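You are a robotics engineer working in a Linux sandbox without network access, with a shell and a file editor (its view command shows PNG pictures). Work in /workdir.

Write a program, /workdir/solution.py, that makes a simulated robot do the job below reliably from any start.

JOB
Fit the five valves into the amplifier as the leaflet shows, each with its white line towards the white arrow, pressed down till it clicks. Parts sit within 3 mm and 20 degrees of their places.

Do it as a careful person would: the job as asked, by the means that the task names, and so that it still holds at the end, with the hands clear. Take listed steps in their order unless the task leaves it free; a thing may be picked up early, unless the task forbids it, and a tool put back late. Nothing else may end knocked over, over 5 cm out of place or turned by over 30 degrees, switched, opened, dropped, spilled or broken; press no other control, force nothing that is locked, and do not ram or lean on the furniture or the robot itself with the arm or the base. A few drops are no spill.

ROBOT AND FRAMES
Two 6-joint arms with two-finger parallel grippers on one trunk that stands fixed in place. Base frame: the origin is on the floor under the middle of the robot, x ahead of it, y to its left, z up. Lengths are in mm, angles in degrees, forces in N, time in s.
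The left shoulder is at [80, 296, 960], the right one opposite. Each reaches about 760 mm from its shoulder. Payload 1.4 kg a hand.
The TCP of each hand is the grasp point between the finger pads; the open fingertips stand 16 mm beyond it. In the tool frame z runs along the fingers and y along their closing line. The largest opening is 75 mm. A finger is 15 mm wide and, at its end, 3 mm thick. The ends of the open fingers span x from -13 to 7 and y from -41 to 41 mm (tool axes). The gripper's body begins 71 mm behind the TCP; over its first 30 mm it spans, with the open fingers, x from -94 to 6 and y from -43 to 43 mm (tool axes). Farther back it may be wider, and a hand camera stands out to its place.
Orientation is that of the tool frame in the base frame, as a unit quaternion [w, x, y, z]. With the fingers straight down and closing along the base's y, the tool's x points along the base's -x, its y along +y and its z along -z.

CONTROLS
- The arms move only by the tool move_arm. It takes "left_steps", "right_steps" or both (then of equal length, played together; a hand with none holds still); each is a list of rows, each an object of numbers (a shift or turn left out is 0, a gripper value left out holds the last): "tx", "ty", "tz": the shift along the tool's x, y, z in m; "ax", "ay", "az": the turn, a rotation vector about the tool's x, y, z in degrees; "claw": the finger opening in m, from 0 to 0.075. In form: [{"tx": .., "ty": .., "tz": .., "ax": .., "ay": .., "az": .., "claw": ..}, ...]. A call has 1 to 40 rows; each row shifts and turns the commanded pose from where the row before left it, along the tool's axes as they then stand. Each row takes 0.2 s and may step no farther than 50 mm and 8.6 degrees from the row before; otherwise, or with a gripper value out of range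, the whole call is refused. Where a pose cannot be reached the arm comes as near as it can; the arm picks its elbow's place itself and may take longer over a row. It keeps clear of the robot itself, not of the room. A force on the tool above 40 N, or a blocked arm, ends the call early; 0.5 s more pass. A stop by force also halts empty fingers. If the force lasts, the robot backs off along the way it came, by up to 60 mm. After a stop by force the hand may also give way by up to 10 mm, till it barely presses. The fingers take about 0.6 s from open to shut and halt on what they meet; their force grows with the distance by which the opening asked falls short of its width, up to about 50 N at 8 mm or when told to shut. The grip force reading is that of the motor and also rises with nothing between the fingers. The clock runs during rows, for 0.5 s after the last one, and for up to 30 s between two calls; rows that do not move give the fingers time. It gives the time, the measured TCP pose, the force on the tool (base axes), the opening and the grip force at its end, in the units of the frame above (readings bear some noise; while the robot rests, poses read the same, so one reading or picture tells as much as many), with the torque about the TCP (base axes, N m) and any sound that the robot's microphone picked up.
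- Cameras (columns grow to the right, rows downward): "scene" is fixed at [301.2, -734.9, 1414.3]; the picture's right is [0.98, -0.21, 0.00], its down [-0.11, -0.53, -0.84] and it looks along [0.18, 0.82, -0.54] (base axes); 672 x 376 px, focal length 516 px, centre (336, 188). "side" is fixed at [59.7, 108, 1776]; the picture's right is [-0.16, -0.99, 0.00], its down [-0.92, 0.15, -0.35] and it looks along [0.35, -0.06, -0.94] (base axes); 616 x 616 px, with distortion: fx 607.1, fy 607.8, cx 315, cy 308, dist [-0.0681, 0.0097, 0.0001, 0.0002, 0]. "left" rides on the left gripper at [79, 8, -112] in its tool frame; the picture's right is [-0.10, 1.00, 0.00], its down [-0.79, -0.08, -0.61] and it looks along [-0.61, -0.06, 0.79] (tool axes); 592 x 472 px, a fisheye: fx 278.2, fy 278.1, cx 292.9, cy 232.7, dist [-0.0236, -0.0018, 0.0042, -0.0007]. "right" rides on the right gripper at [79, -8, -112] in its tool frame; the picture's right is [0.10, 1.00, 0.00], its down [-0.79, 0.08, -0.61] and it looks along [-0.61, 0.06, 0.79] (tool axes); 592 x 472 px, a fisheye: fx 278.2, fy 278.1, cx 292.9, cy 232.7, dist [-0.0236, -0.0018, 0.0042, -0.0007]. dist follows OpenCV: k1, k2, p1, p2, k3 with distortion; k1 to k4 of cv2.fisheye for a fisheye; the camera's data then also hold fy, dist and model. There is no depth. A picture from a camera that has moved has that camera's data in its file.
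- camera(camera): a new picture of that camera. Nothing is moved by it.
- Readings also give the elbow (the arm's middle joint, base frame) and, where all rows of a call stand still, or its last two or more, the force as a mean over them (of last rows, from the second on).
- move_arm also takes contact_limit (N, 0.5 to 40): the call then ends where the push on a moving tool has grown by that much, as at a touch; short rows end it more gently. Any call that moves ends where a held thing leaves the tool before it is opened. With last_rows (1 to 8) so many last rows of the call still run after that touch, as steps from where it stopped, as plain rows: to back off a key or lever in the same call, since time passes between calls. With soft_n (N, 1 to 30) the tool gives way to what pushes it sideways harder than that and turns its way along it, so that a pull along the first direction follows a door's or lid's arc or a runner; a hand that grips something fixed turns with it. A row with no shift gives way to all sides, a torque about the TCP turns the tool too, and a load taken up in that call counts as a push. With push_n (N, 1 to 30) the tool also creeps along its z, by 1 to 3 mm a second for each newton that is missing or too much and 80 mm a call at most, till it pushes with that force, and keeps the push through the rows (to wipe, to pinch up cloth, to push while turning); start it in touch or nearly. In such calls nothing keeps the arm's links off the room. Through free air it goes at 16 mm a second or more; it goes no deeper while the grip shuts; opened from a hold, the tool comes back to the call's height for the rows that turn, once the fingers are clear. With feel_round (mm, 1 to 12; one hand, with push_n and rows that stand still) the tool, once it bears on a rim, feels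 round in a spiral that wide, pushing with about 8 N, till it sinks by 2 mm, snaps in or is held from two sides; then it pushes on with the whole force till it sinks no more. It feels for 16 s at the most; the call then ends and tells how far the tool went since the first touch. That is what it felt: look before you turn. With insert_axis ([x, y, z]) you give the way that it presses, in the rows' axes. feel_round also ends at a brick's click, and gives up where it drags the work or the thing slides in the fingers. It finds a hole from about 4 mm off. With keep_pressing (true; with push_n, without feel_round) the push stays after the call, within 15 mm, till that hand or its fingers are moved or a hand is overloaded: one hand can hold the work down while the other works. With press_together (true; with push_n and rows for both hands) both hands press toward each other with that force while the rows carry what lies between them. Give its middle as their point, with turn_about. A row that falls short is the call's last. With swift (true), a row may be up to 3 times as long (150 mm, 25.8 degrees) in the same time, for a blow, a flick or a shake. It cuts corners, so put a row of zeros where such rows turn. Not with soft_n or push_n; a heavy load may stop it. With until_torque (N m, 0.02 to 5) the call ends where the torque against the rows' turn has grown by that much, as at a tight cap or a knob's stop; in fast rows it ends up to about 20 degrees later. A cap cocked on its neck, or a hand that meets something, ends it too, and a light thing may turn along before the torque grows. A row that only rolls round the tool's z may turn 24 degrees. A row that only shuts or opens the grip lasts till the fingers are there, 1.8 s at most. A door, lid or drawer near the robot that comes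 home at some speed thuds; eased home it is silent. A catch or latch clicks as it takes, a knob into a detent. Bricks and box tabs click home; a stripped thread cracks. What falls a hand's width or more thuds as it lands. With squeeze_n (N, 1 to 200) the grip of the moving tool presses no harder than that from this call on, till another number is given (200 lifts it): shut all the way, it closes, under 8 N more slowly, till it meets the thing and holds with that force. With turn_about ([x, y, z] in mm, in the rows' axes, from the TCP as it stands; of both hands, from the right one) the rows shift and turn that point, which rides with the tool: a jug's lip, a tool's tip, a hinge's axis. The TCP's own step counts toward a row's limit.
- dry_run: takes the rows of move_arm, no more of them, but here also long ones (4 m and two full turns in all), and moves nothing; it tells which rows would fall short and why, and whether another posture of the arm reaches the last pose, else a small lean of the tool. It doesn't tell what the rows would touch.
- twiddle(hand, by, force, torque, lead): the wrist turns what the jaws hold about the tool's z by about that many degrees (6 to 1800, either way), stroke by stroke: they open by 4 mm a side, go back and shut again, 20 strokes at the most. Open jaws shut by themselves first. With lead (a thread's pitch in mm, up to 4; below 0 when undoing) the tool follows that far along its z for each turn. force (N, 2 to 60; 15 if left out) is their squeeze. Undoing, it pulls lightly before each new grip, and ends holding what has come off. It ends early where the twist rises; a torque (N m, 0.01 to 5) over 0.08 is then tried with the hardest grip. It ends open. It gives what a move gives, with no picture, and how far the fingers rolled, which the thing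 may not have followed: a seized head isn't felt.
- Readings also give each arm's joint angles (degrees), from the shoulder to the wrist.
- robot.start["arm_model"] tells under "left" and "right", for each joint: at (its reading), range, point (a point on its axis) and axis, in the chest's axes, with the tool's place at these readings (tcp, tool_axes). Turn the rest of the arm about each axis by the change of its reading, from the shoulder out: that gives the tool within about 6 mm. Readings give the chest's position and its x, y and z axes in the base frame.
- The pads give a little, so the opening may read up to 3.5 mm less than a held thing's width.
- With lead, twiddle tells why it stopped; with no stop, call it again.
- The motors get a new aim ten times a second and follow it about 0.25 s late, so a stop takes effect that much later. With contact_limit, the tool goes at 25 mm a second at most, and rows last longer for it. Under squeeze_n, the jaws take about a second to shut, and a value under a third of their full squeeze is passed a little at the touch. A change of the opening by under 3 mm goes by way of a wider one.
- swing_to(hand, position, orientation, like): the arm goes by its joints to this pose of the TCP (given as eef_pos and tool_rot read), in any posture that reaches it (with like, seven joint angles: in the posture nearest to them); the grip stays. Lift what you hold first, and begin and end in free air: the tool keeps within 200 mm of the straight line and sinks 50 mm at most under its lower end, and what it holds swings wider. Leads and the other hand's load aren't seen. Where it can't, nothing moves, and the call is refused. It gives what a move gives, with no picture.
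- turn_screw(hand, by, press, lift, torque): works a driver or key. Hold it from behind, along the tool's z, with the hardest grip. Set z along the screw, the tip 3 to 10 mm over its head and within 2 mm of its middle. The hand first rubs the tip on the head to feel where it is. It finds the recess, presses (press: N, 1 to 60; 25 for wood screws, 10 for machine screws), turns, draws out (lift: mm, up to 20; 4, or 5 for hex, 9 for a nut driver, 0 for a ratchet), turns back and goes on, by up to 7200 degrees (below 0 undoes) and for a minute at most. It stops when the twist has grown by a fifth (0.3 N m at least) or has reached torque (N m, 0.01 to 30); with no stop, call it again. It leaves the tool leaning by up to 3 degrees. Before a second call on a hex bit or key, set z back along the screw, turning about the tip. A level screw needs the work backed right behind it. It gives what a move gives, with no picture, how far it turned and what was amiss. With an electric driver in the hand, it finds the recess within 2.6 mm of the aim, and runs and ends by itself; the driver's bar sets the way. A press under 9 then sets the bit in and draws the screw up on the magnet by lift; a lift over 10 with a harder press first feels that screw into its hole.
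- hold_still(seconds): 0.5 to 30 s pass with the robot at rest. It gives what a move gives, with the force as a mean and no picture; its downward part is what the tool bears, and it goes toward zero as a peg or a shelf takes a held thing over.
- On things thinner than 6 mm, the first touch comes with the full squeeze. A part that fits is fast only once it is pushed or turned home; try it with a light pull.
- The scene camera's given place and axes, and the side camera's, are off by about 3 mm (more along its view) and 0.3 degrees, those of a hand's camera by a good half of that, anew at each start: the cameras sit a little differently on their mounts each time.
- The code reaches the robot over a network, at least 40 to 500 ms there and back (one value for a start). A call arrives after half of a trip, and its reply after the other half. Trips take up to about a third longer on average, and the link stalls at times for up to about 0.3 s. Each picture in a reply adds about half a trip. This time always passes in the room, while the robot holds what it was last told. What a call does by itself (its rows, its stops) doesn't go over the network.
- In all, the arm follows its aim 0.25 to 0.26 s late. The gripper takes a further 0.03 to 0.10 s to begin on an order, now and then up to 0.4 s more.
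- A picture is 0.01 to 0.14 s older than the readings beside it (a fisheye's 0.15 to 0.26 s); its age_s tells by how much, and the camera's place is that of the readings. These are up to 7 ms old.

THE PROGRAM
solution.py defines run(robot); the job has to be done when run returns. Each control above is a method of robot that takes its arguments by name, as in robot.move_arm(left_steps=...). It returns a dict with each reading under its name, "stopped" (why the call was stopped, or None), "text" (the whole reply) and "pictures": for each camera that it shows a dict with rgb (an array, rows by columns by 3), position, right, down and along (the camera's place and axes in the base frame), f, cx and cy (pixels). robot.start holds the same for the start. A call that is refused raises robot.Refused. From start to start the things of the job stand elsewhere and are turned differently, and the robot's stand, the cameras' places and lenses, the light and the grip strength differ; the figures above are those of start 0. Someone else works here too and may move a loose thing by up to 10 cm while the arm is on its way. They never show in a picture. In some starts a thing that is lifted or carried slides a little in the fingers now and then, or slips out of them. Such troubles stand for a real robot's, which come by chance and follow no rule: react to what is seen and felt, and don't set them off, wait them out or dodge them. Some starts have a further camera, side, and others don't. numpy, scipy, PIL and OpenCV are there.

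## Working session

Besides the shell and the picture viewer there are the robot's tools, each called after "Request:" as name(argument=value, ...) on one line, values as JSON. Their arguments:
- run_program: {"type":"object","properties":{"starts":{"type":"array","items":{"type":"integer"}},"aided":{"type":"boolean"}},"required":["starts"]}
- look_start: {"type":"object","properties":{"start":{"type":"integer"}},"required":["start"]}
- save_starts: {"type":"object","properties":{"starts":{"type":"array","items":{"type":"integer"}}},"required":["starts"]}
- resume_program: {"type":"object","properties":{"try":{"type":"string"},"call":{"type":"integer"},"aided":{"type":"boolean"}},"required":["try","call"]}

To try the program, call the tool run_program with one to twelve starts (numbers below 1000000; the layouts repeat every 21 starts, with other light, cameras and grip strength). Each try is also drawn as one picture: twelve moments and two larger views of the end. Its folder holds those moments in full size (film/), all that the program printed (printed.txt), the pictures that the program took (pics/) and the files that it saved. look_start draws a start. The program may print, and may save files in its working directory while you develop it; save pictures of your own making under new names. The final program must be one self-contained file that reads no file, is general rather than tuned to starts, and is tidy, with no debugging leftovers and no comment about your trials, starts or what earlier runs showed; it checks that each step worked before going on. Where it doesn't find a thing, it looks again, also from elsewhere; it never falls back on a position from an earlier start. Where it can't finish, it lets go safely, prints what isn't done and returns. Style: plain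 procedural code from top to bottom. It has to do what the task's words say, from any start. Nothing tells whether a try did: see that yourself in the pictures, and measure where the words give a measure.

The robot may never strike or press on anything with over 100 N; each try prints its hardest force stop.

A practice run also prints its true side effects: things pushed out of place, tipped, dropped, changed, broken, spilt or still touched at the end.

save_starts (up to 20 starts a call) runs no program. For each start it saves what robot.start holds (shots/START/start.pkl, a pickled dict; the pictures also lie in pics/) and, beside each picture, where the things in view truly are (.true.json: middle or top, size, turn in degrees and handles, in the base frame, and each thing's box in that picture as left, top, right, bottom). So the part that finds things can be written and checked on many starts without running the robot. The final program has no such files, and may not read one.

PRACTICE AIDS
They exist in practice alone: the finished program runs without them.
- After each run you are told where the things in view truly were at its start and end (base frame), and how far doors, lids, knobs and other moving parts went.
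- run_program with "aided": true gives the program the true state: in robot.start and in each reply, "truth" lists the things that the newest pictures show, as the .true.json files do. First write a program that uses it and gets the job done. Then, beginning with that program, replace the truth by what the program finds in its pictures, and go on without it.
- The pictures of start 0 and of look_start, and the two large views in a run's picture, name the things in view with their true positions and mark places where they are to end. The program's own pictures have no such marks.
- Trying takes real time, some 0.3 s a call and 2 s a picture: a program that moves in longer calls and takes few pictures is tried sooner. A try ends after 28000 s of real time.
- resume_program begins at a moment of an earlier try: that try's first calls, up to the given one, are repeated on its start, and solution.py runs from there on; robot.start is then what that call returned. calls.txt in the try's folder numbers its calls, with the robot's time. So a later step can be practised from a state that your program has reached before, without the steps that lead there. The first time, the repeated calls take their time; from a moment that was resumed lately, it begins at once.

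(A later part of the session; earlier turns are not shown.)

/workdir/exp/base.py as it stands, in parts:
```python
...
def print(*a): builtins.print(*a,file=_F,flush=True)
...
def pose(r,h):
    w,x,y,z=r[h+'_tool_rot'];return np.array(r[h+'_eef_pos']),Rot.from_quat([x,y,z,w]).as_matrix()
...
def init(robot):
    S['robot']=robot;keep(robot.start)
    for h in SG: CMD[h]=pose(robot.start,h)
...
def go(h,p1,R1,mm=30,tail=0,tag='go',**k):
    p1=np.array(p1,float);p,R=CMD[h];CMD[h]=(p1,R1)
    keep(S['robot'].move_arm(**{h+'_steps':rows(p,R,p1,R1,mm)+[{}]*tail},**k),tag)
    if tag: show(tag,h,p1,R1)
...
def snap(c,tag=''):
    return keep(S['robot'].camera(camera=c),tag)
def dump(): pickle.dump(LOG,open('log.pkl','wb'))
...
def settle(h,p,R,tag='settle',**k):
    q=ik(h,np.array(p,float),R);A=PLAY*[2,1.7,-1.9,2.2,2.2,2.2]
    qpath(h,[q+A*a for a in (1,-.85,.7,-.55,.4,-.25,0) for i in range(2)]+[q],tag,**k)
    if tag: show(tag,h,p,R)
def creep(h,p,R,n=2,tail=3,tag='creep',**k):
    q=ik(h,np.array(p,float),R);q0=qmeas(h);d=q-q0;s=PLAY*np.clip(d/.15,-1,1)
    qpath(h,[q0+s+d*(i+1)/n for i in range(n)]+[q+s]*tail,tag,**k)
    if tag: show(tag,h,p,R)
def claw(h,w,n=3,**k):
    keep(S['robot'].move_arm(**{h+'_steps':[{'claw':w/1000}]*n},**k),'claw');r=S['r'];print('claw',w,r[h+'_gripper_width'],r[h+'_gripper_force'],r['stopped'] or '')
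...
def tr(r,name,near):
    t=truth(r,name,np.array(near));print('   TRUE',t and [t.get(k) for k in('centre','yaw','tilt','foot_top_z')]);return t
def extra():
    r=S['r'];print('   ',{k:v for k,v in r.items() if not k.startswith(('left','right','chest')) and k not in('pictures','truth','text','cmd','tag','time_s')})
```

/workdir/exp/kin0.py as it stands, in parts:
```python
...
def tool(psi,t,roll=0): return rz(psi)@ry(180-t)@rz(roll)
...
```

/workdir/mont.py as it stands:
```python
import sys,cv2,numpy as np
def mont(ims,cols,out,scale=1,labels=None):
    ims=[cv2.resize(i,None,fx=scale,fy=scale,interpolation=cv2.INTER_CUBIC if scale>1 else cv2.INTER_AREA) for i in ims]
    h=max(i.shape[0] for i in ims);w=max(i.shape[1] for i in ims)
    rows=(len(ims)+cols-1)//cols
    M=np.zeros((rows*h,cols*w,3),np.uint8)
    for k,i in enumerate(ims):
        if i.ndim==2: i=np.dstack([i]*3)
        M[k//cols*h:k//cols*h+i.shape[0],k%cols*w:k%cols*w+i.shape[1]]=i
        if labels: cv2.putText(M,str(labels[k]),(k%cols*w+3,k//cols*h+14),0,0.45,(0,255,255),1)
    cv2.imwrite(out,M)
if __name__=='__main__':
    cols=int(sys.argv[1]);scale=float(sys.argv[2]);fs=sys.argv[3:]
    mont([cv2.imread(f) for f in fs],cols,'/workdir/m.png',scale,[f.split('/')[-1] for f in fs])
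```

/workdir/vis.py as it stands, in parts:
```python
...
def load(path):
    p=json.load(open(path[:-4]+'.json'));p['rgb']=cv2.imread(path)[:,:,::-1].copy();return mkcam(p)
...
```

View /workdir/m1.png

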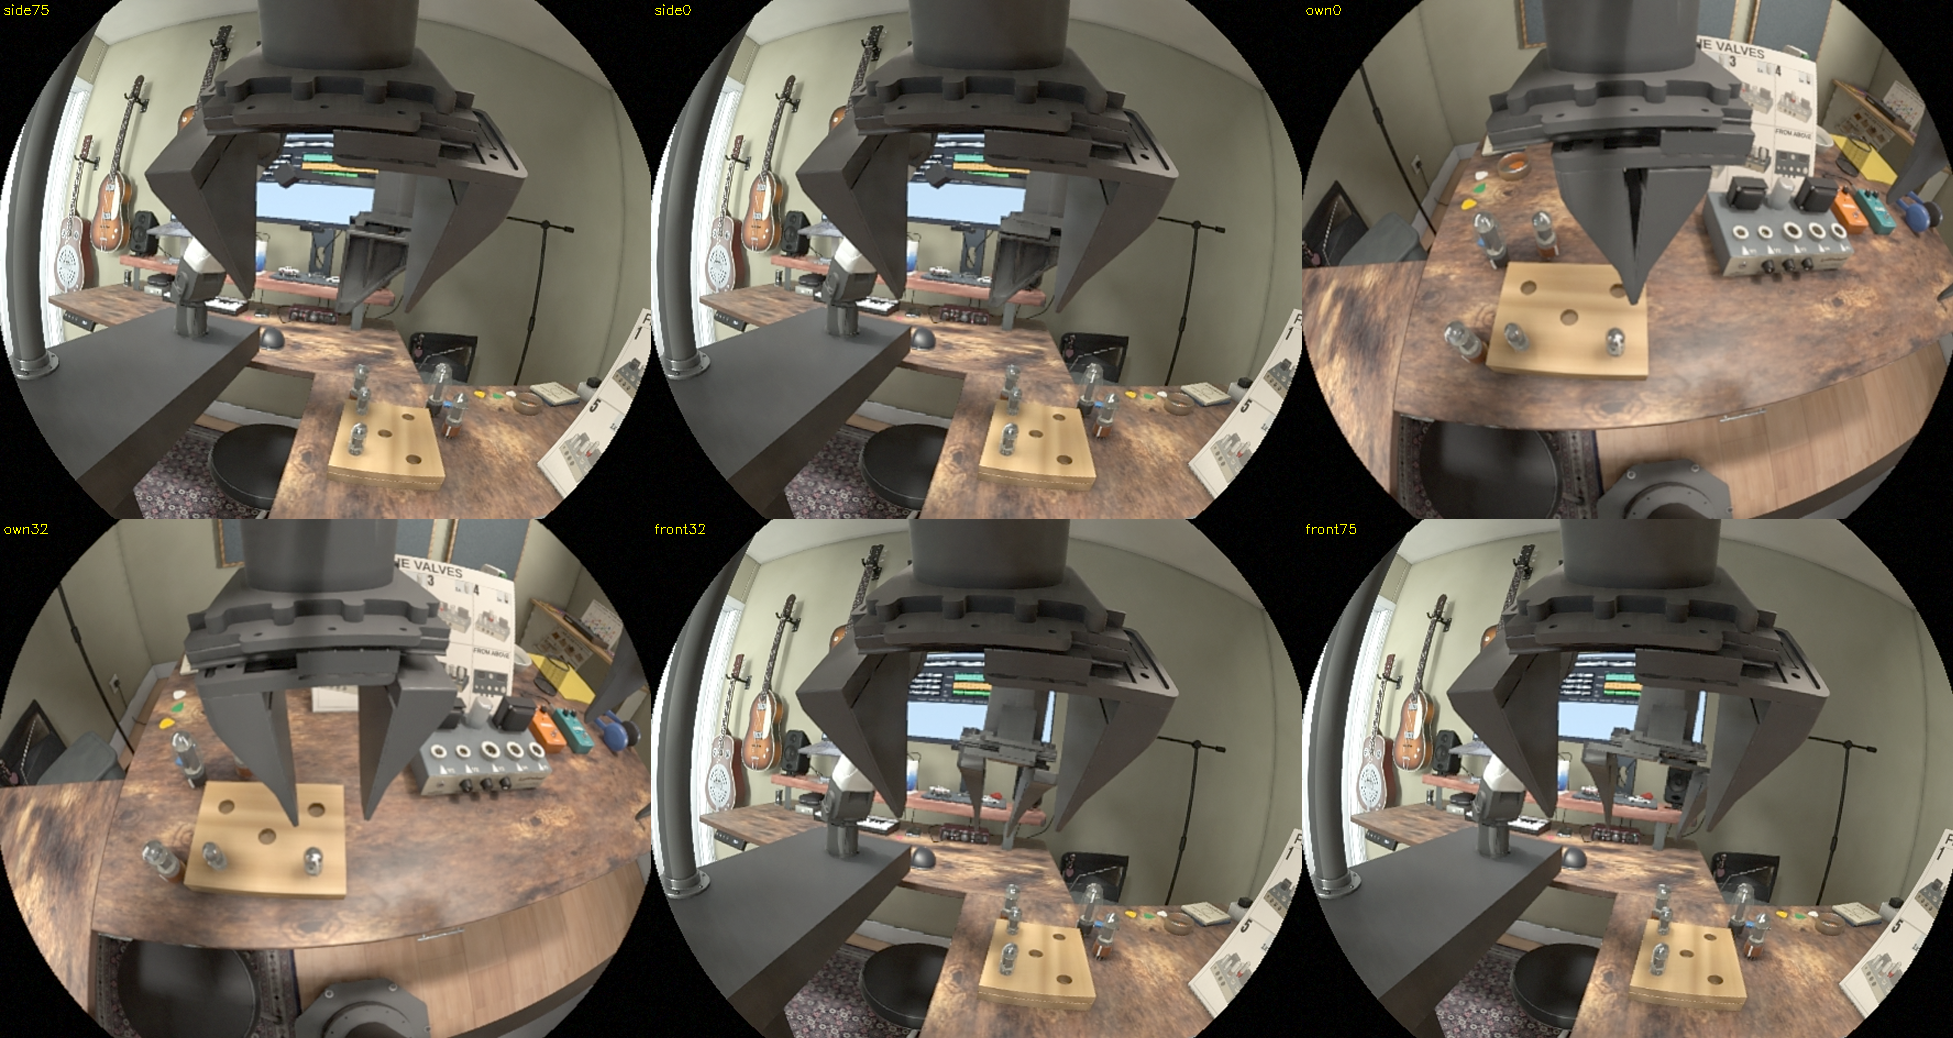

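View /workdir/m.png

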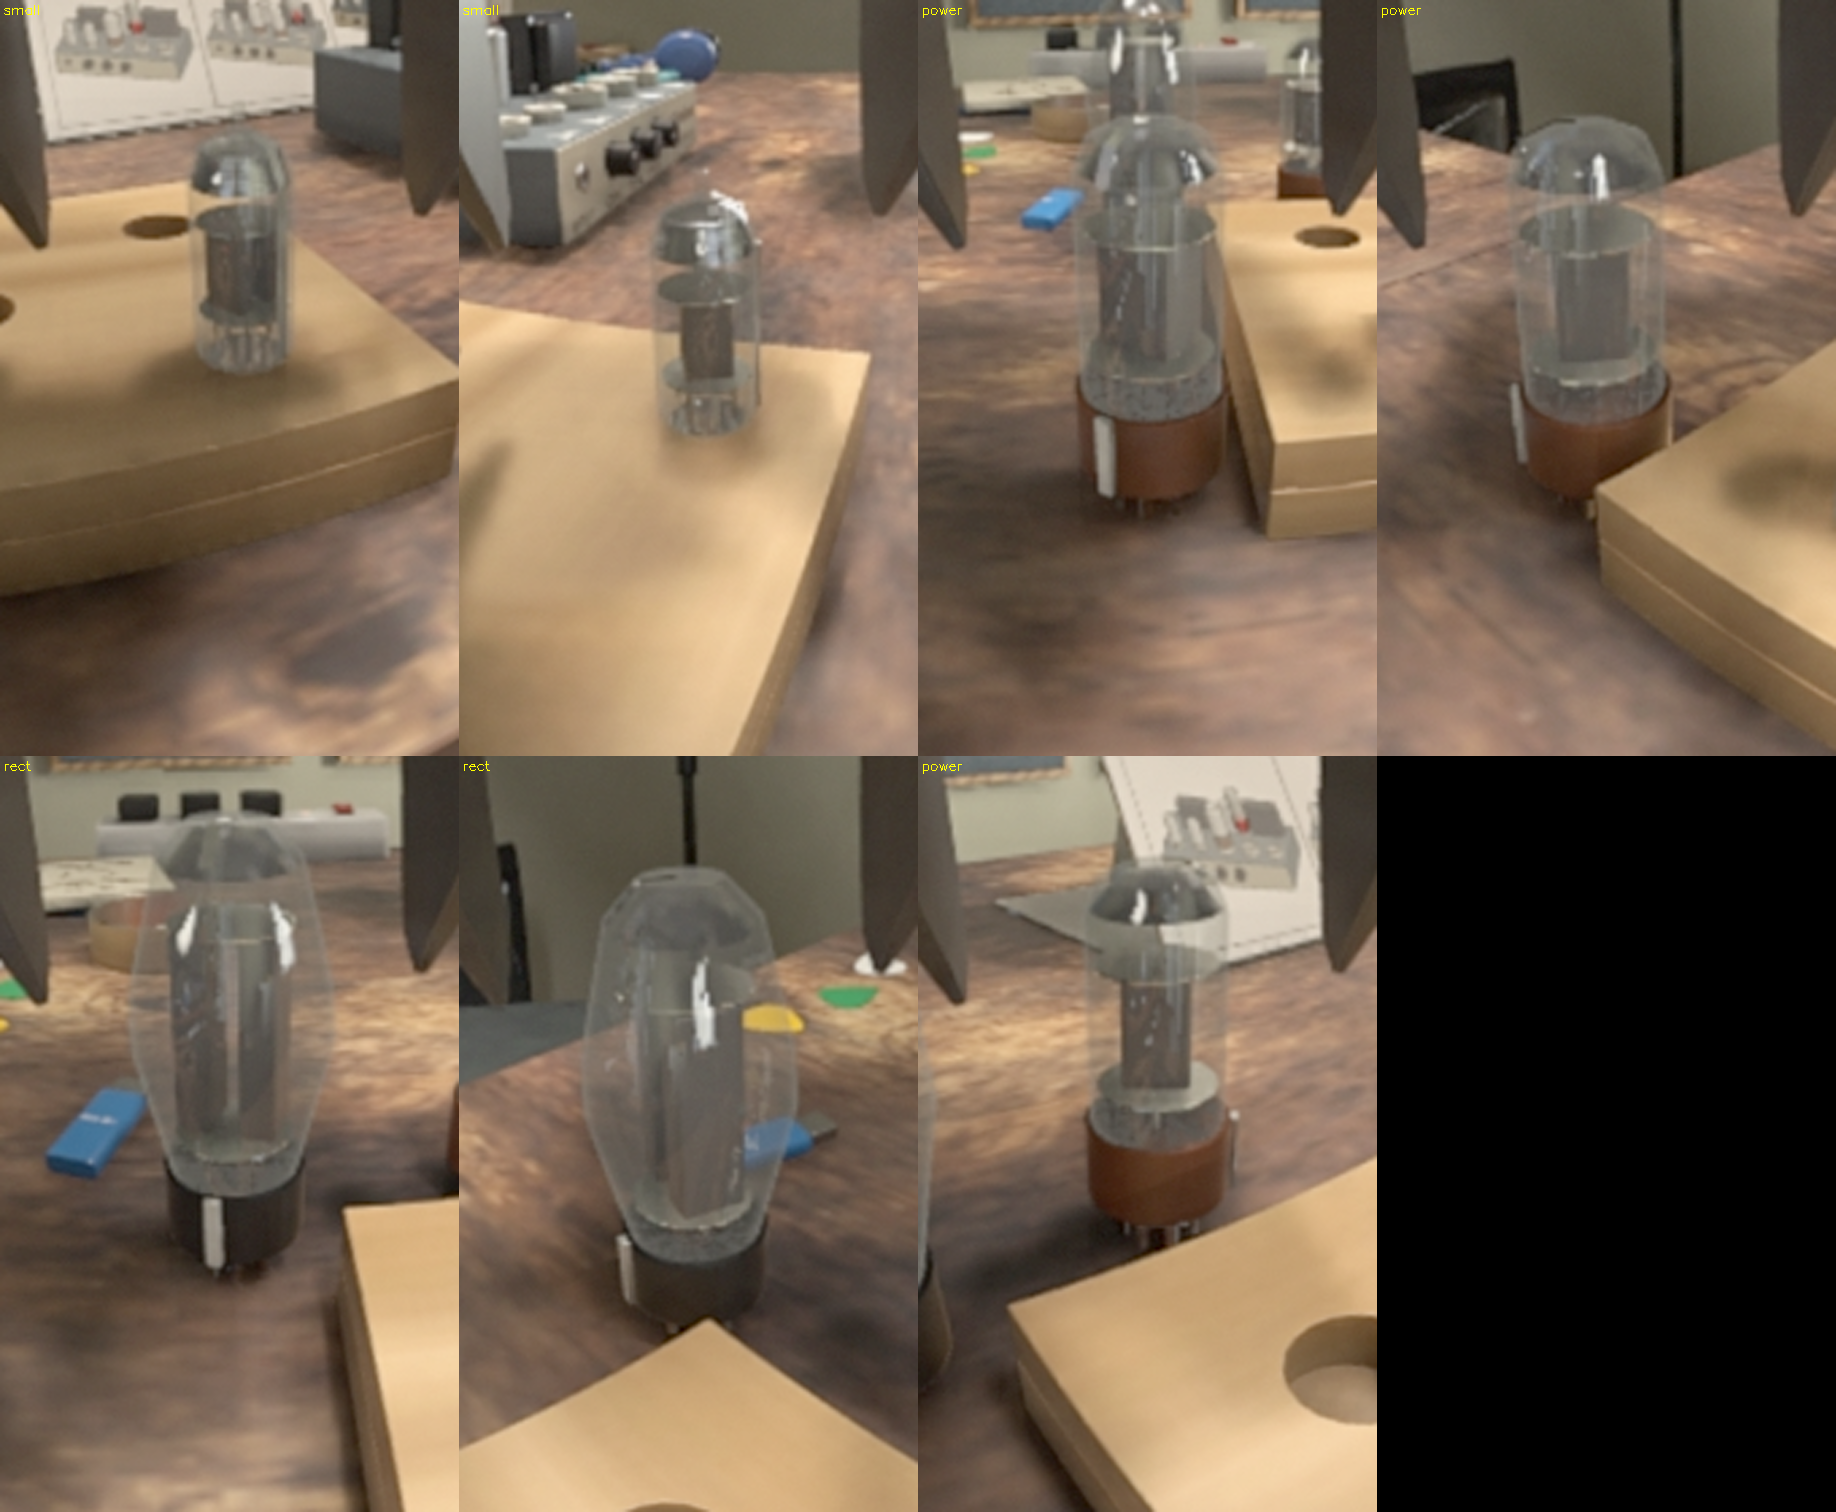

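```bash
cd /workdir
cat > exp/e4.py <<'E'
def run(robot):
    init(robot);h='left'
    go('right',(400,-250,1000),tool(20,30),tail=1)
    for name,xy,zg,H,rad,psi,spot in [('small',(383,136),824,56,10.5,-20,(400,-90)),('power',(387,312),825,87,16,0,(390,-25)),('rect',(533,300),842,108,21.5,0,(330,50))]:
        R=tool(psi,40);p=np.array([*xy,zg+8],float)
        go(h,(p[0]-40,p[1],980),R);claw(h,75)
        go(h,p-R[:,2]*60+(0,0,20),R,tail=1)
        settle(h,p-R[:,2]*25,R);creep(h,p,R,n=4);snap(h,'open')
        claw(h,0,5,squeeze_n=25);t=tr(snap(h,'gripped'),name,p);extra();print('tcp',pose(S['r'],h)[0])
        go(h,CMD[h][0]+(0,0,30),R,mm=10,tail=2);tr(snap(h,'lifted'),name,p)
        go(h,CMD[h][0]+(0,0,100),R)
        R2=tool(-25,40);go(h,(570,20,960),R2,tail=3);snap(h,'leaflet')
        R2=tool(0,70);go(h,(500,150,1030),R2,tail=3);snap(h,'wall')
        R2=tool(-10,40);go(h,(480,60,960),R2,tail=3)
        go('right',(450,-10,890),tool(70,50),tail=3);snap('right','sideview')
        go('right',(400,-250,1000),tool(20,30))
        R2=tool(-50,40);z=zg-(21 if rad<11 else 0)+8;p2=np.array([*spot,z])
        go(h,p2+(0,0,130),R2);go(h,p2+(0,0,25),R2,tail=2);settle(h,p2+(0,0,15),R2);t=tr(snap(h,'over spot'),name,p2)
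        creep(h,p2+(0,0,15-(t['foot_top_z'][0]-760)-2),R2,n=5);tr(snap(h,'down'),name,p2)
        claw(h,75,5);extra();tr(snap(h,'released'),name,p2)
        go(h,CMD[h][0]-R2[:,2]*60+(0,0,20),R2,mm=15,tail=2);tr(snap(h,'back'),name,p2)
        go(h,CMD[h][0]+(0,0,120),R2)
    dump()
E
cat exp/kin0.py exp/cam0.py exp/base.py exp/e4.py > solution.py
```

```text
(no output)
```

Request:
run_program(starts=[4], aided=true)

```text
start 4: the program ran to its end; ended at 159 s after 91 calls; force stops 0; side effects: none; picture: runs/009_start4/film.png
truly, at the start (base frame, mm): small preamp valve middle [383.0, 136.0, 809.0], turned -70.0 degrees; small preamp valve middle [392.0, 246.0, 809.0], turned -125.0 degrees; brown based power valve middle [387.0, 312.0, 803.0], turned -130.0 degrees; brown based power valve middle [548.0, 225.0, 803.0], turned -38.0 degrees; tall rectifier valve middle [533.0, 300.0, 814.0], turned -111.0 degrees; valve rack middle [432.0, 190.0, 774.0], turned -95.0 degrees; memory stick middle [595.0, 335.0, 764.0], turned 70.0 degrees; valve amplifier middle [550.0, -150.0, 815.0], turned -90.0 degrees; computer mouse middle [147.0, 593.0, 783.0], turned 8.0 degrees; mouse button middle [135.0, 616.0, 794.0], slid to -0.0 (shut 0.0, open 1.0); scroll wheel middle [147.0, 629.0, 786.0], turned to 0.0 degrees (shut 0.0, open 360.0)
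truly, at the end (base frame, mm): small preamp valve middle [397.0, -80.0, 788.0], turned -99.0 degrees; small preamp valve middle [392.0, 246.0, 809.0], turned -125.0 degrees; brown based power valve middle [386.0, -17.0, 804.0], turned 179.0 degrees; brown based power valve middle [548.0, 225.0, 803.0], turned -38.0 degrees; tall rectifier valve middle [320.0, 64.0, 814.0], turned -162.0 degrees; valve amplifier middle [550.0, -150.0, 815.0], turned -90.0 degrees; drive pedal footswitch middle [594.0, -365.0, 806.0], slid to -0.0 (shut 0.0, open 2.0); valve rack middle [432.0, 190.0, 774.0], turned -95.0 degrees; drive pedal middle [630.0, -365.0, 778.0], turned -90.0 degrees; drive gain knob middle [666.0, -348.0, 803.0], turned to 135.0 degrees (shut 0.0, open 270.0); drive tone knob middle [666.0, -382.0, 803.0], turned to 135.0 degrees (shut 0.0, open 270.0); echo pedal footswitch middle [594.0, -485.0, 806.0], slid to -0.0 (shut 0.0, open 2.0); echo pedal middle [630.0, -485.0, 778.0], turned -90.0 degrees; echo time knob middle [666.0, -468.0, 803.0], turned to 135.0 degrees (shut 0.0, open 270.0); patch lead plug middle [699.0, -381.0, 778.0], turned -90.0 degrees; echo mix knob middle [666.0, -502.0, 803.0], turned to 135.0 degrees (shut 0.0, open 270.0)
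truly, parts that move: mouse button slides from 0 (shut) to 1 (open) mm: -0 at the start, -0 to -0 on the way, -0 at the end; scroll wheel turns from 0 (shut) to 360 (open) degrees: 0 at the start, 0 to 0 on the way, 0 at the end; drive pedal footswitch slides from 0 (shut) to 2 (open) mm: -0 at the start, -0 to -0 on the way, -0 at the end; drive gain knob turns from 0 (shut) to 270 (open) degrees: 135 at the start, 135 to 135 on the way, 135 at the end; drive tone knob turns from 0 (shut) to 270 (open) degrees: 135 at the start, 135 to 135 on the way, 135 at the end; echo pedal footswitch slides from 0 (shut) to 2 (open) mm: -0 at the start, -0 to -0 on the way, -0 at the end; echo time knob turns from 0 (shut) to 270 (open) degrees: 135 at the start, 135 to 135 on the way, 135 at the end; echo mix knob turns from 0 (shut) to 270 (open) degrees: 135 at the start, 135 to 135 on the way, 135 at the end
```

```bash
cd /workdir/runs; grep -v '^go' 009_start4/log.txt | cut -c1-130; cd ..; cat > t5.py <<'E'
from vis import *
L=pickle.load(open('runs/009_start4/log.pkl','rb'))
P=[r for r in L[1:] if r['tag'] in ('leaflet','wall','over spot')]
g=lambda r:(255*(list(r['pictures'].values())[0]['rgb'][::-1,::-1,::-1]/255.)**.8).astype(np.uint8)
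mont([g(r)[200:440,235:365] for r in P],5,'m.png',2.9,[r['tag'] for r in P])
E
python3 t5.py
```

```text
claw 75 75.2 0.1 
settle l t 11.7 err [-0.7  0.8 -0.5] [0.2 0.3 0.2] F [0.9, -1.1, 0.4] w 75.2 
creep l t 13.8 err [ 0.1  0.6 -1.9] [0.1 0.4 0.4] F [-5.1, 1.4, 2.0] w 75.2 
claw 0 19.9 22.1 
   TRUE [[384.0, 138.0, 810.0], -69.0, 2, [781.0, 838.0]]
    {'stopped': None}
tcp [384.5 135.8 830.4]
   TRUE [[385.0, 137.0, 831.0], -69.0, 2, [803.0, 860.0]]
settle l t 44.8 err [-2.7  2.6 -4.3] [0.7 0.3 0.1] F [-1.6, 1.1, -1.2] w 19.9 
   TRUE [[398.0, -79.0, 796.0], -99.0, 2, [768.0, 825.0]]
creep l t 47.4 err [-2.7  3.8 -2.6] [0.5 0.5 0.1] F [-1.3, -0.1, 2.0] w 19.9 
   TRUE [[398.0, -79.0, 789.0], -99.0, 2, [760.0, 817.0]]
claw 75 74.6 0.1 
    {'stopped': None}
   TRUE [[397.0, -80.0, 788.0], -99.0, 0, [760.0, 816.0]]
   TRUE [[397.0, -80.0, 788.0], -99.0, 0, [760.0, 816.0]]
claw 75 74.6 0.1 
settle l t 64.2 err [-1.2  0.6 -0.1] [0.1 0.  0.1] F [-0.5, 0.2, -0.1] w 74.6 
creep l t 66.3 err [-1.4  0.7 -2.3] [0.  0.6 0. ] F [-2.7, 0.4, 0.3] w 74.6 
claw 0 27.5 22.1 
   TRUE [[387.0, 312.0, 804.0], -130.0, 1, [760.0, 848.0]]
    {'stopped': None}
tcp [386.1 312.6 831.1]
   TRUE [[389.0, 311.0, 827.0], -130.0, 1, [783.0, 871.0]]
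settle l t 97.7 err [-2.7  2.9 -2.4] [0.7 0.5 0.1] F [-1.7, 1.5, -1.4] w 27.5 
   TRUE [[387.0, -16.0, 814.0], 179.0, 1, [770.0, 858.0]]
creep l t 100.3 err [-2.2  2.5 -1.8] [0.4 0.5 0.1] F [-0.3, -0.1, 3.6] w 27.5 
   TRUE [[387.0, -17.0, 804.0], 179.0, 1, [760.0, 847.0]]
claw 75 74.7 0.0 
    {'stopped': None}
   TRUE [[386.0, -17.0, 804.0], 179.0, 0, [760.0, 847.0]]
   TRUE [[386.0, -17.0, 804.0], 179.0, 0, [760.0, 847.0]]
claw 75 74.7 0.0 
settle l t 116.6 err [ 0.2  2.1 -0.7] [0.1 0.4 0.1] F [1.4, -0.6, -0.1] w 74.7 
creep l t 118.7 err [ 0.   0.1 -0.3] [ 0.   0.2 -0.1] F [-6.0, 0.8, 1.5] w 74.7 
claw 0 37.5 22.1 
   TRUE [[533.0, 302.0, 814.0], -112.0, 2, [759.0, 869.0]]
    {'stopped': None}
tcp [537.1 299.6 852.7]
   TRUE [[527.0, 301.0, 820.0], -112.0, 3, [765.0, 876.0]]
settle l t 149.0 err [-0.9  3.6 -1.4] [ 0.5  0.4 -0. ] F [0.0, 0.4, -0.4] w 37.1 
   TRUE [[324.0, 62.0, 824.0], -162.0, 2, [769.0, 878.0]]
creep l t 151.6 err [-1.3  1.8 -0.6] [0.2 0.4 0.3] F [0.7, 1.6, 5.0] w 37.2 
   TRUE [[324.0, 62.0, 815.0], -162.0, 5, [758.0, 871.0]]
claw 75 75.0 0.0 
    {'stopped': None}
   TRUE [[320.0, 64.0, 814.0], -162.0, 0, [760.0, 868.0]]
   TRUE [[320.0, 64.0, 814.0], -162.0, 0, [760.0, 868.0]]
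```

View /workdir/m.png

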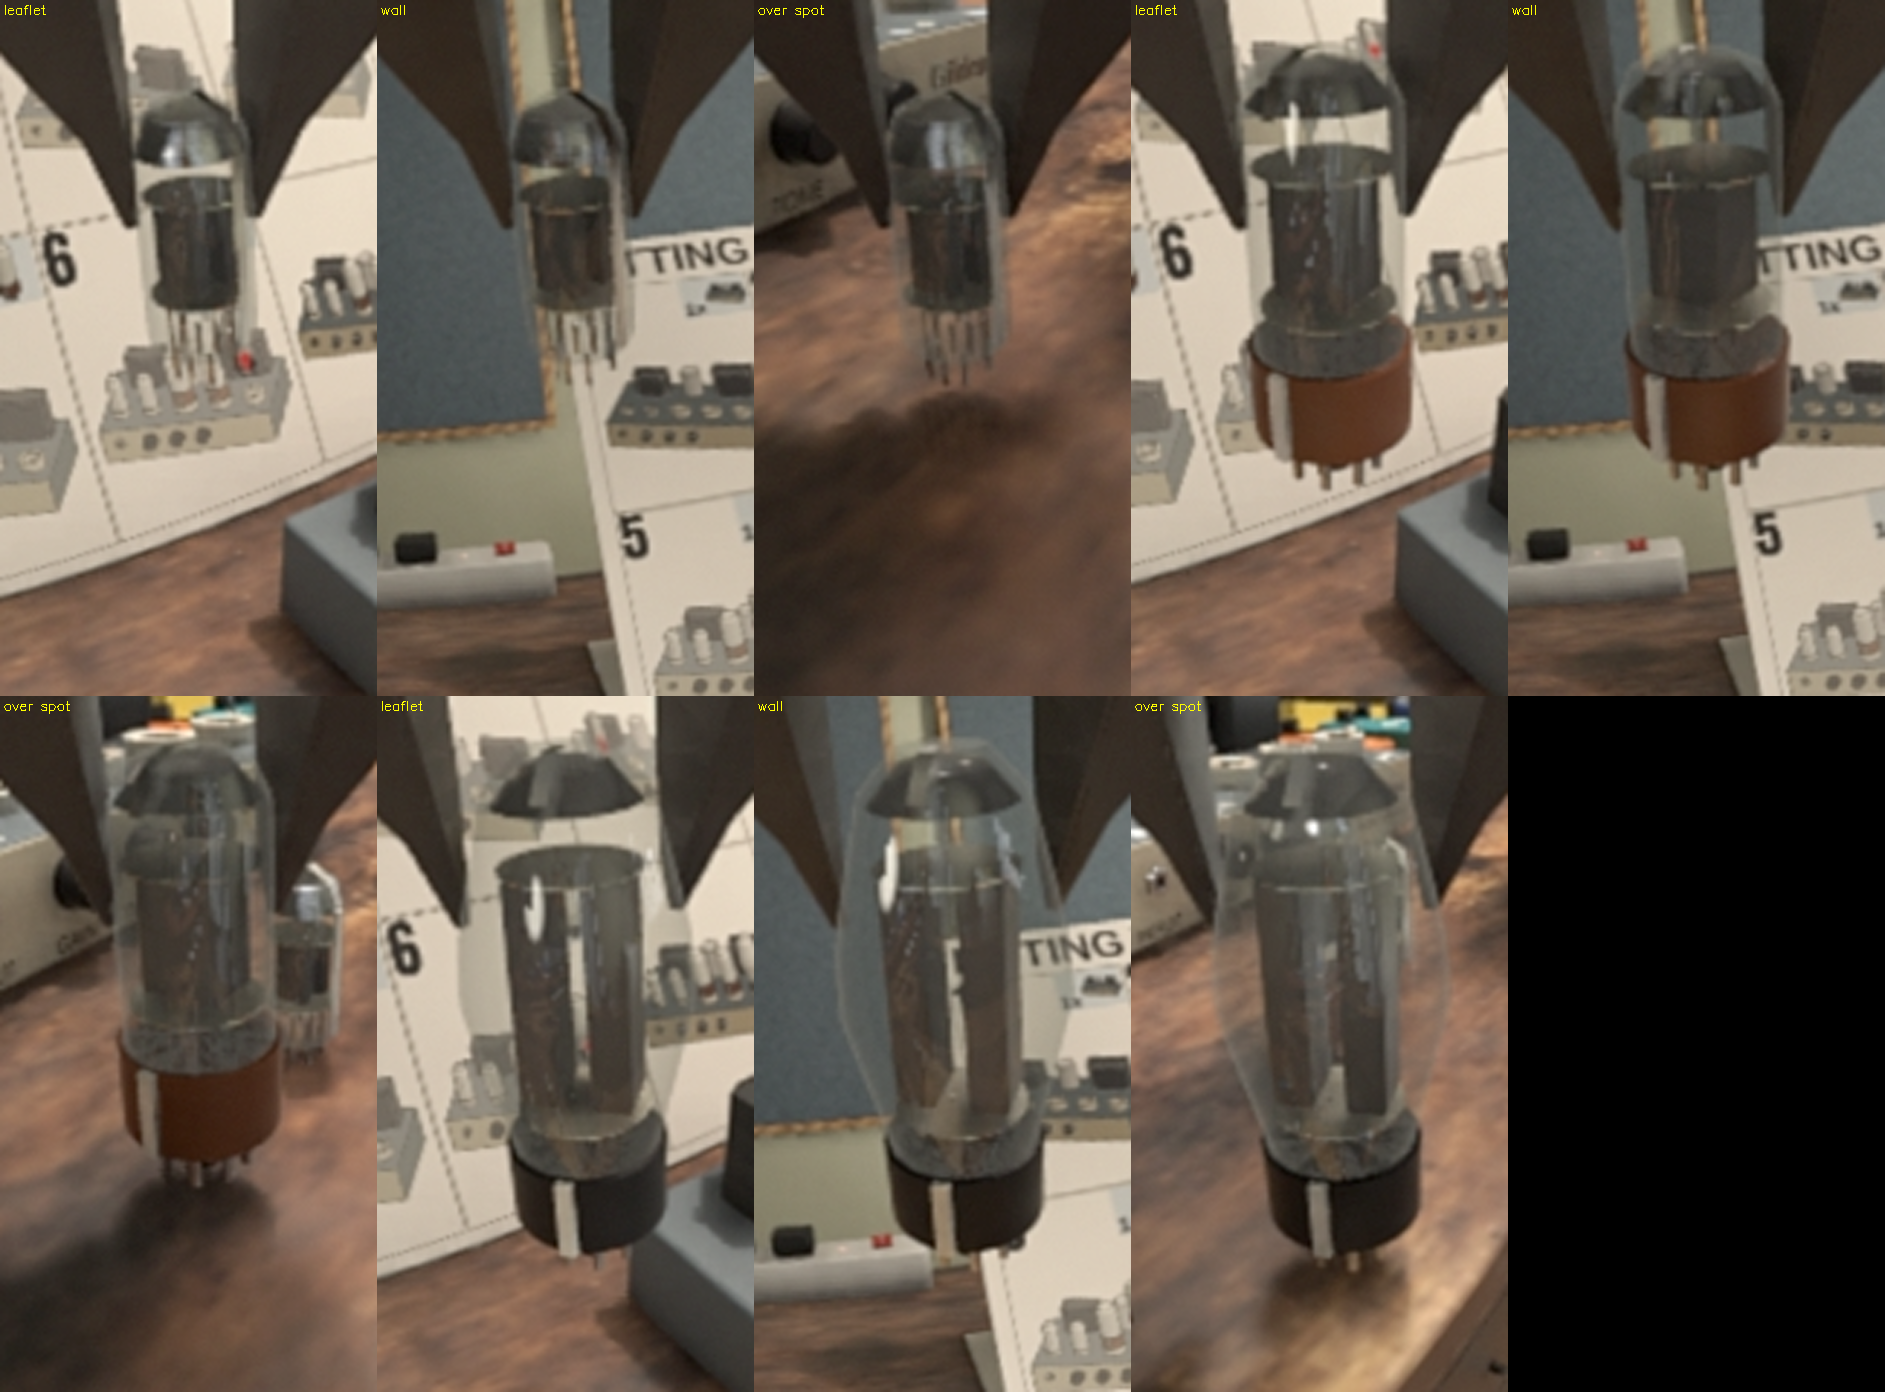

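```bash
cd /workdir && ls && cat exp/kin0.py exp/cam0.py exp/base.py && ls exp runs
```

```text
edges.py
exp
kin.py
m.png
m1.png
m_leaf.png
m_scene.png
m_side.png
mont.py
pics
runs
shots
solution.py
start0
summ.py
summ2.py
t1.pkl
t1.py
t2.py
t3.py
t4.py
t5.py
vis.py
import numpy as np, pickle
from scipy.spatial.transform import Rotation as Rot
def rx(a):
    c,s=np.cos(np.radians(a)),np.sin(np.radians(a));return np.array([[1,0,0],[0,c,-s],[0,s,c]])
def ry(a):
    c,s=np.cos(np.radians(a)),np.sin(np.radians(a));return np.array([[c,0,s],[0,1,0],[-s,0,c]])
def rz(a):
    c,s=np.cos(np.radians(a)),np.sin(np.radians(a));return np.array([[c,-s,0],[s,c,0],[0,0,1]])
SG={'left':1,'right':-1}
def fk(h,q):
    s=SG[h]
    R=rz(-s*q[0]);p=np.array([60,300*s,960.])+R@[20,0,0];P=[p]
    R=R@ry(q[1]);p=p+R@[0,0,264];P.append(p)
    R=R@ry(q[2]-90);p=p+R@[245,0,60];P.append(p)
    R=R@ry(q[3]);p=p+R@[74,0,0];P.append(p)
    R=R@rz(s*(q[4]-90))@rx(-s*q[5]);p=p+R@[166.3,0,-44]
    return p,R@ry(90),np.array(P)
def ik(h,p,R):
    s=SG[h]
    w=p-166.3*R[:,2]-44*R[:,0]-[60,300*s,960]
    az=np.degrees(np.arctan2(w[1],w[0]))
    M=rz(-az)@R@ry(-90)
    pitch=np.degrees(np.arctan2(-M[2,0],M[0,0]));yaw=np.degrees(np.arcsin(np.clip(M[1,0],-1,1)))
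    N=rz(-yaw)@ry(-pitch)@M
    roll=np.degrees(np.arctan2(N[2,1],N[1,1]))
    r=np.hypot(w[0],w[1])-20-74*np.cos(np.radians(pitch));z=w[2]+74*np.sin(np.radians(pitch))
    d=np.hypot(r,z);L=np.hypot(245,60)
    if d>264+L or d<40: return None
    a=np.degrees(np.arctan2(r,z)-np.arccos((264**2+d*d-L*L)/(2*264*d)))
    b=180-np.degrees(np.arccos((264**2+L*L-d*d)/(2*264*L)))+np.degrees(np.arctan2(60,245))
    return np.array([-s*az,a,b,pitch-a-b+90,90+s*yaw,-s*roll])
LO=np.array([-148,-88,2,-88,2,-118]);HI=np.array([173,118,175,88,178,118])
def tool(psi,t,roll=0): return rz(psi)@ry(180-t)@rz(roll)
def margin(h,p,R):
    q=ik(h,np.array(p,float),R)
    if q is None: return -99
    return min((q-LO).min(),(HI-q).min(),q[2]-14-10)
def mkcam(p):
    R=np.array([p['right'],p['down'],p['along']],float).T
    u,_,v=np.linalg.svd(R)
    return dict(p=np.array(p['position'],float),R=u@v,f=np.array([p['f'],p.get('fy',p['f'])]),c=np.array([p['cx'],p['cy']]),k=np.array(p.get('dist',[0]*5),float),fish=p.get('model')=='fisheye',rgb=p.get('rgb'))
def load(path):
    p=json.load(open(path[:-4]+'.json'));p['rgb']=cv2.imread(path)[:,:,::-1].copy();return mkcam(p)
def project(c,P):
    d=(np.asarray(P,float)-c['p'])@c['R'];k=c['k']
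    if c['fish']:
        r=np.maximum(np.hypot(d[...,0],d[...,1]),1e-9);t=np.arctan2(r,d[...,2]);t2=t*t
        s=t*(1+t2*(k[0]+t2*(k[1]+t2*(k[2]+t2*k[3]))))/r
        return d[...,:2]*s[...,None]*c['f']+c['c']
    x=d[...,:2]/np.maximum(d[...,2:],1e-3);r2=np.minimum((x**2).sum(-1,keepdims=True),2)
    return x*(1+r2*(k[0]+r2*k[1]))*c['f']+c['c']
def rays(c,uv):
    x=(np.asarray(uv,float)-c['c'])/c['f'];k=c['k'];rd=np.maximum(np.linalg.norm(x,axis=-1,keepdims=True),1e-9);t=rd
    for i in range(6):
        t2=t*t
        t=rd/(1+t2*(k[0]+t2*(k[1]+t2*(k[2]+t2*k[3])))) if c['fish'] else rd/(1+t2*(k[0]+t2*k[1]))
    if not c['fish']: t=np.arctan(t)
    return np.concatenate([x/rd*np.sin(t),np.cos(t)],-1)@c['R'].T
def onplane(c,uv,z):
    d=rays(c,uv);return c['p']+d*((z-c['p'][2])/d[...,2:])
import time,builtins
_F=open('log.txt','w')
def print(*a): builtins.print(*a,file=_F,flush=True)
np.set_printoptions(precision=1,suppress=True,linewidth=170)
def pose(r,h):
    w,x,y,z=r[h+'_tool_rot'];return np.array(r[h+'_eef_pos']),Rot.from_quat([x,y,z,w]).as_matrix()
def rows(p0,R0,p1,R1,mm=30,deg=6):
    rv=Rot.from_matrix(R0.T@R1).as_rotvec();n=int(max(1,np.ceil(np.linalg.norm(p1-p0)/mm),np.ceil(np.degrees(np.linalg.norm(rv))/deg)))
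    out=[];R=R0
    for i in range(n):
        t=R.T@(p1-p0)/n/1000;a=np.degrees(rv)/n
        out.append(dict(tx=t[0],ty=t[1],tz=t[2],ax=a[0],ay=a[1],az=a[2]));R=R@Rot.from_rotvec(rv/n).as_matrix()
    return out
LOG=[];S={};CMD={};TRUTH={}
def init(robot):
    S['robot']=robot;keep(robot.start)
    for h in SG: CMD[h]=pose(robot.start,h)
def keep(r,tag=''):
    if 'left_eef_pos' in r: S['r']=r
    else: r['last']={k:v for k,v in S['r'].items() if k not in('pictures','truth','text','last')}
    r['tag']=tag;r['cmd']=dict(CMD);LOG.append(r)
    for t in r.get('truth') or []:
        if isinstance(t,dict): TRUTH[t['name']]=t
    return r
def show(tag,h,p1,R1):
    r=S['r'];p,R=pose(r,h)
    print(tag,h[0],'t',r['time_s'],'err',p-p1,np.degrees(Rot.from_matrix(R@R1.T).as_rotvec()),'F',r[h+'_ft_force'],'w',r[h+'_gripper_width'],r['stopped'] or '')
def go(h,p1,R1,mm=30,tail=0,tag='go',**k):
    p1=np.array(p1,float);p,R=CMD[h];CMD[h]=(p1,R1)
    keep(S['robot'].move_arm(**{h+'_steps':rows(p,R,p1,R1,mm)+[{}]*tail},**k),tag)
    if tag: show(tag,h,p1,R1)
def fix(h,p1,R1,g=1,tag='fix'):
    p,R=pose(S['r'],h);pc,Rc=CMD[h]
    go(h,pc+g*(p1-p),Rot.from_rotvec(g*Rot.from_matrix(R1@R.T).as_rotvec()).as_matrix()@Rc,tag='');
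    if tag: show(tag,h,p1,R1)
def swing(h,p1,R1,tag='swing'):
    x,y,z,w=Rot.from_matrix(R1).as_quat();CMD[h]=(np.array(p1,float),R1)
    keep(S['robot'].swing_to(hand=h,position=[float(v) for v in p1],orientation=[w,x,y,z]),tag)
    if tag: show(tag,h,p1,R1)
def snap(c,tag=''):
    return keep(S['robot'].camera(camera=c),tag)
def dump(): pickle.dump(LOG,open('log.pkl','wb'))
def joints(h): return np.delete(S['r'][h+'_joint angles'],2)
def qmeas(h): return ik(h,*pose(S['r'],h))
def qpath(h,qs,tag='',**k):
    out=[]
    for q in qs:
        p,R,_=fk(h,q);out+=rows(*CMD[h],p,R,45,8);CMD[h]=(p,R)
    keep(S['robot'].move_arm(**{h+'_steps':out},**k),tag)
PLAY=np.array([.35,1.25,.9,1.,.6,.55])
def settle(h,p,R,tag='settle',**k):
    q=ik(h,np.array(p,float),R);A=PLAY*[2,1.7,-1.9,2.2,2.2,2.2]
    qpath(h,[q+A*a for a in (1,-.85,.7,-.55,.4,-.25,0) for i in range(2)]+[q],tag,**k)
    if tag: show(tag,h,p,R)
def creep(h,p,R,n=2,tail=3,tag='creep',**k):
    q=ik(h,np.array(p,float),R);q0=qmeas(h);d=q-q0;s=PLAY*np.clip(d/.15,-1,1)
    qpath(h,[q0+s+d*(i+1)/n for i in range(n)]+[q+s]*tail,tag,**k)
    if tag: show(tag,h,p,R)
def claw(h,w,n=3,**k):
    keep(S['robot'].move_arm(**{h+'_steps':[{'claw':w/1000}]*n},**k),'claw');r=S['r'];print('claw',w,r[h+'_gripper_width'],r[h+'_gripper_force'],r['stopped'] or '')
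def truth(r,name,near):
    T=[t for t in r['truth'] if name in t['name']]
    return min(T,key=lambda t:np.linalg.norm(np.array(t['centre'][:2])-near[:2])) if T else None
def tr(r,name,near):
    t=truth(r,name,np.array(near));print('   TRUE',t and [t.get(k) for k in('centre','yaw','tilt','foot_top_z')]);return t
def extra():
    r=S['r'];print('   ',{k:v for k,v in r.items() if not k.startswith(('left','right','chest')) and k not in('pictures','truth','text','cmd','tag','time_s')})
exp:
base.py
cam0.py
e1.py
e2.py
e3.py
e4.py
e5.py
kin0.py

runs:
003_start0
004_start1
004_start3
004_start6
004_start7
005_start3
005_start6
005_start7
006_start0
006_start4
007_start4
008_start4
009_start4
```

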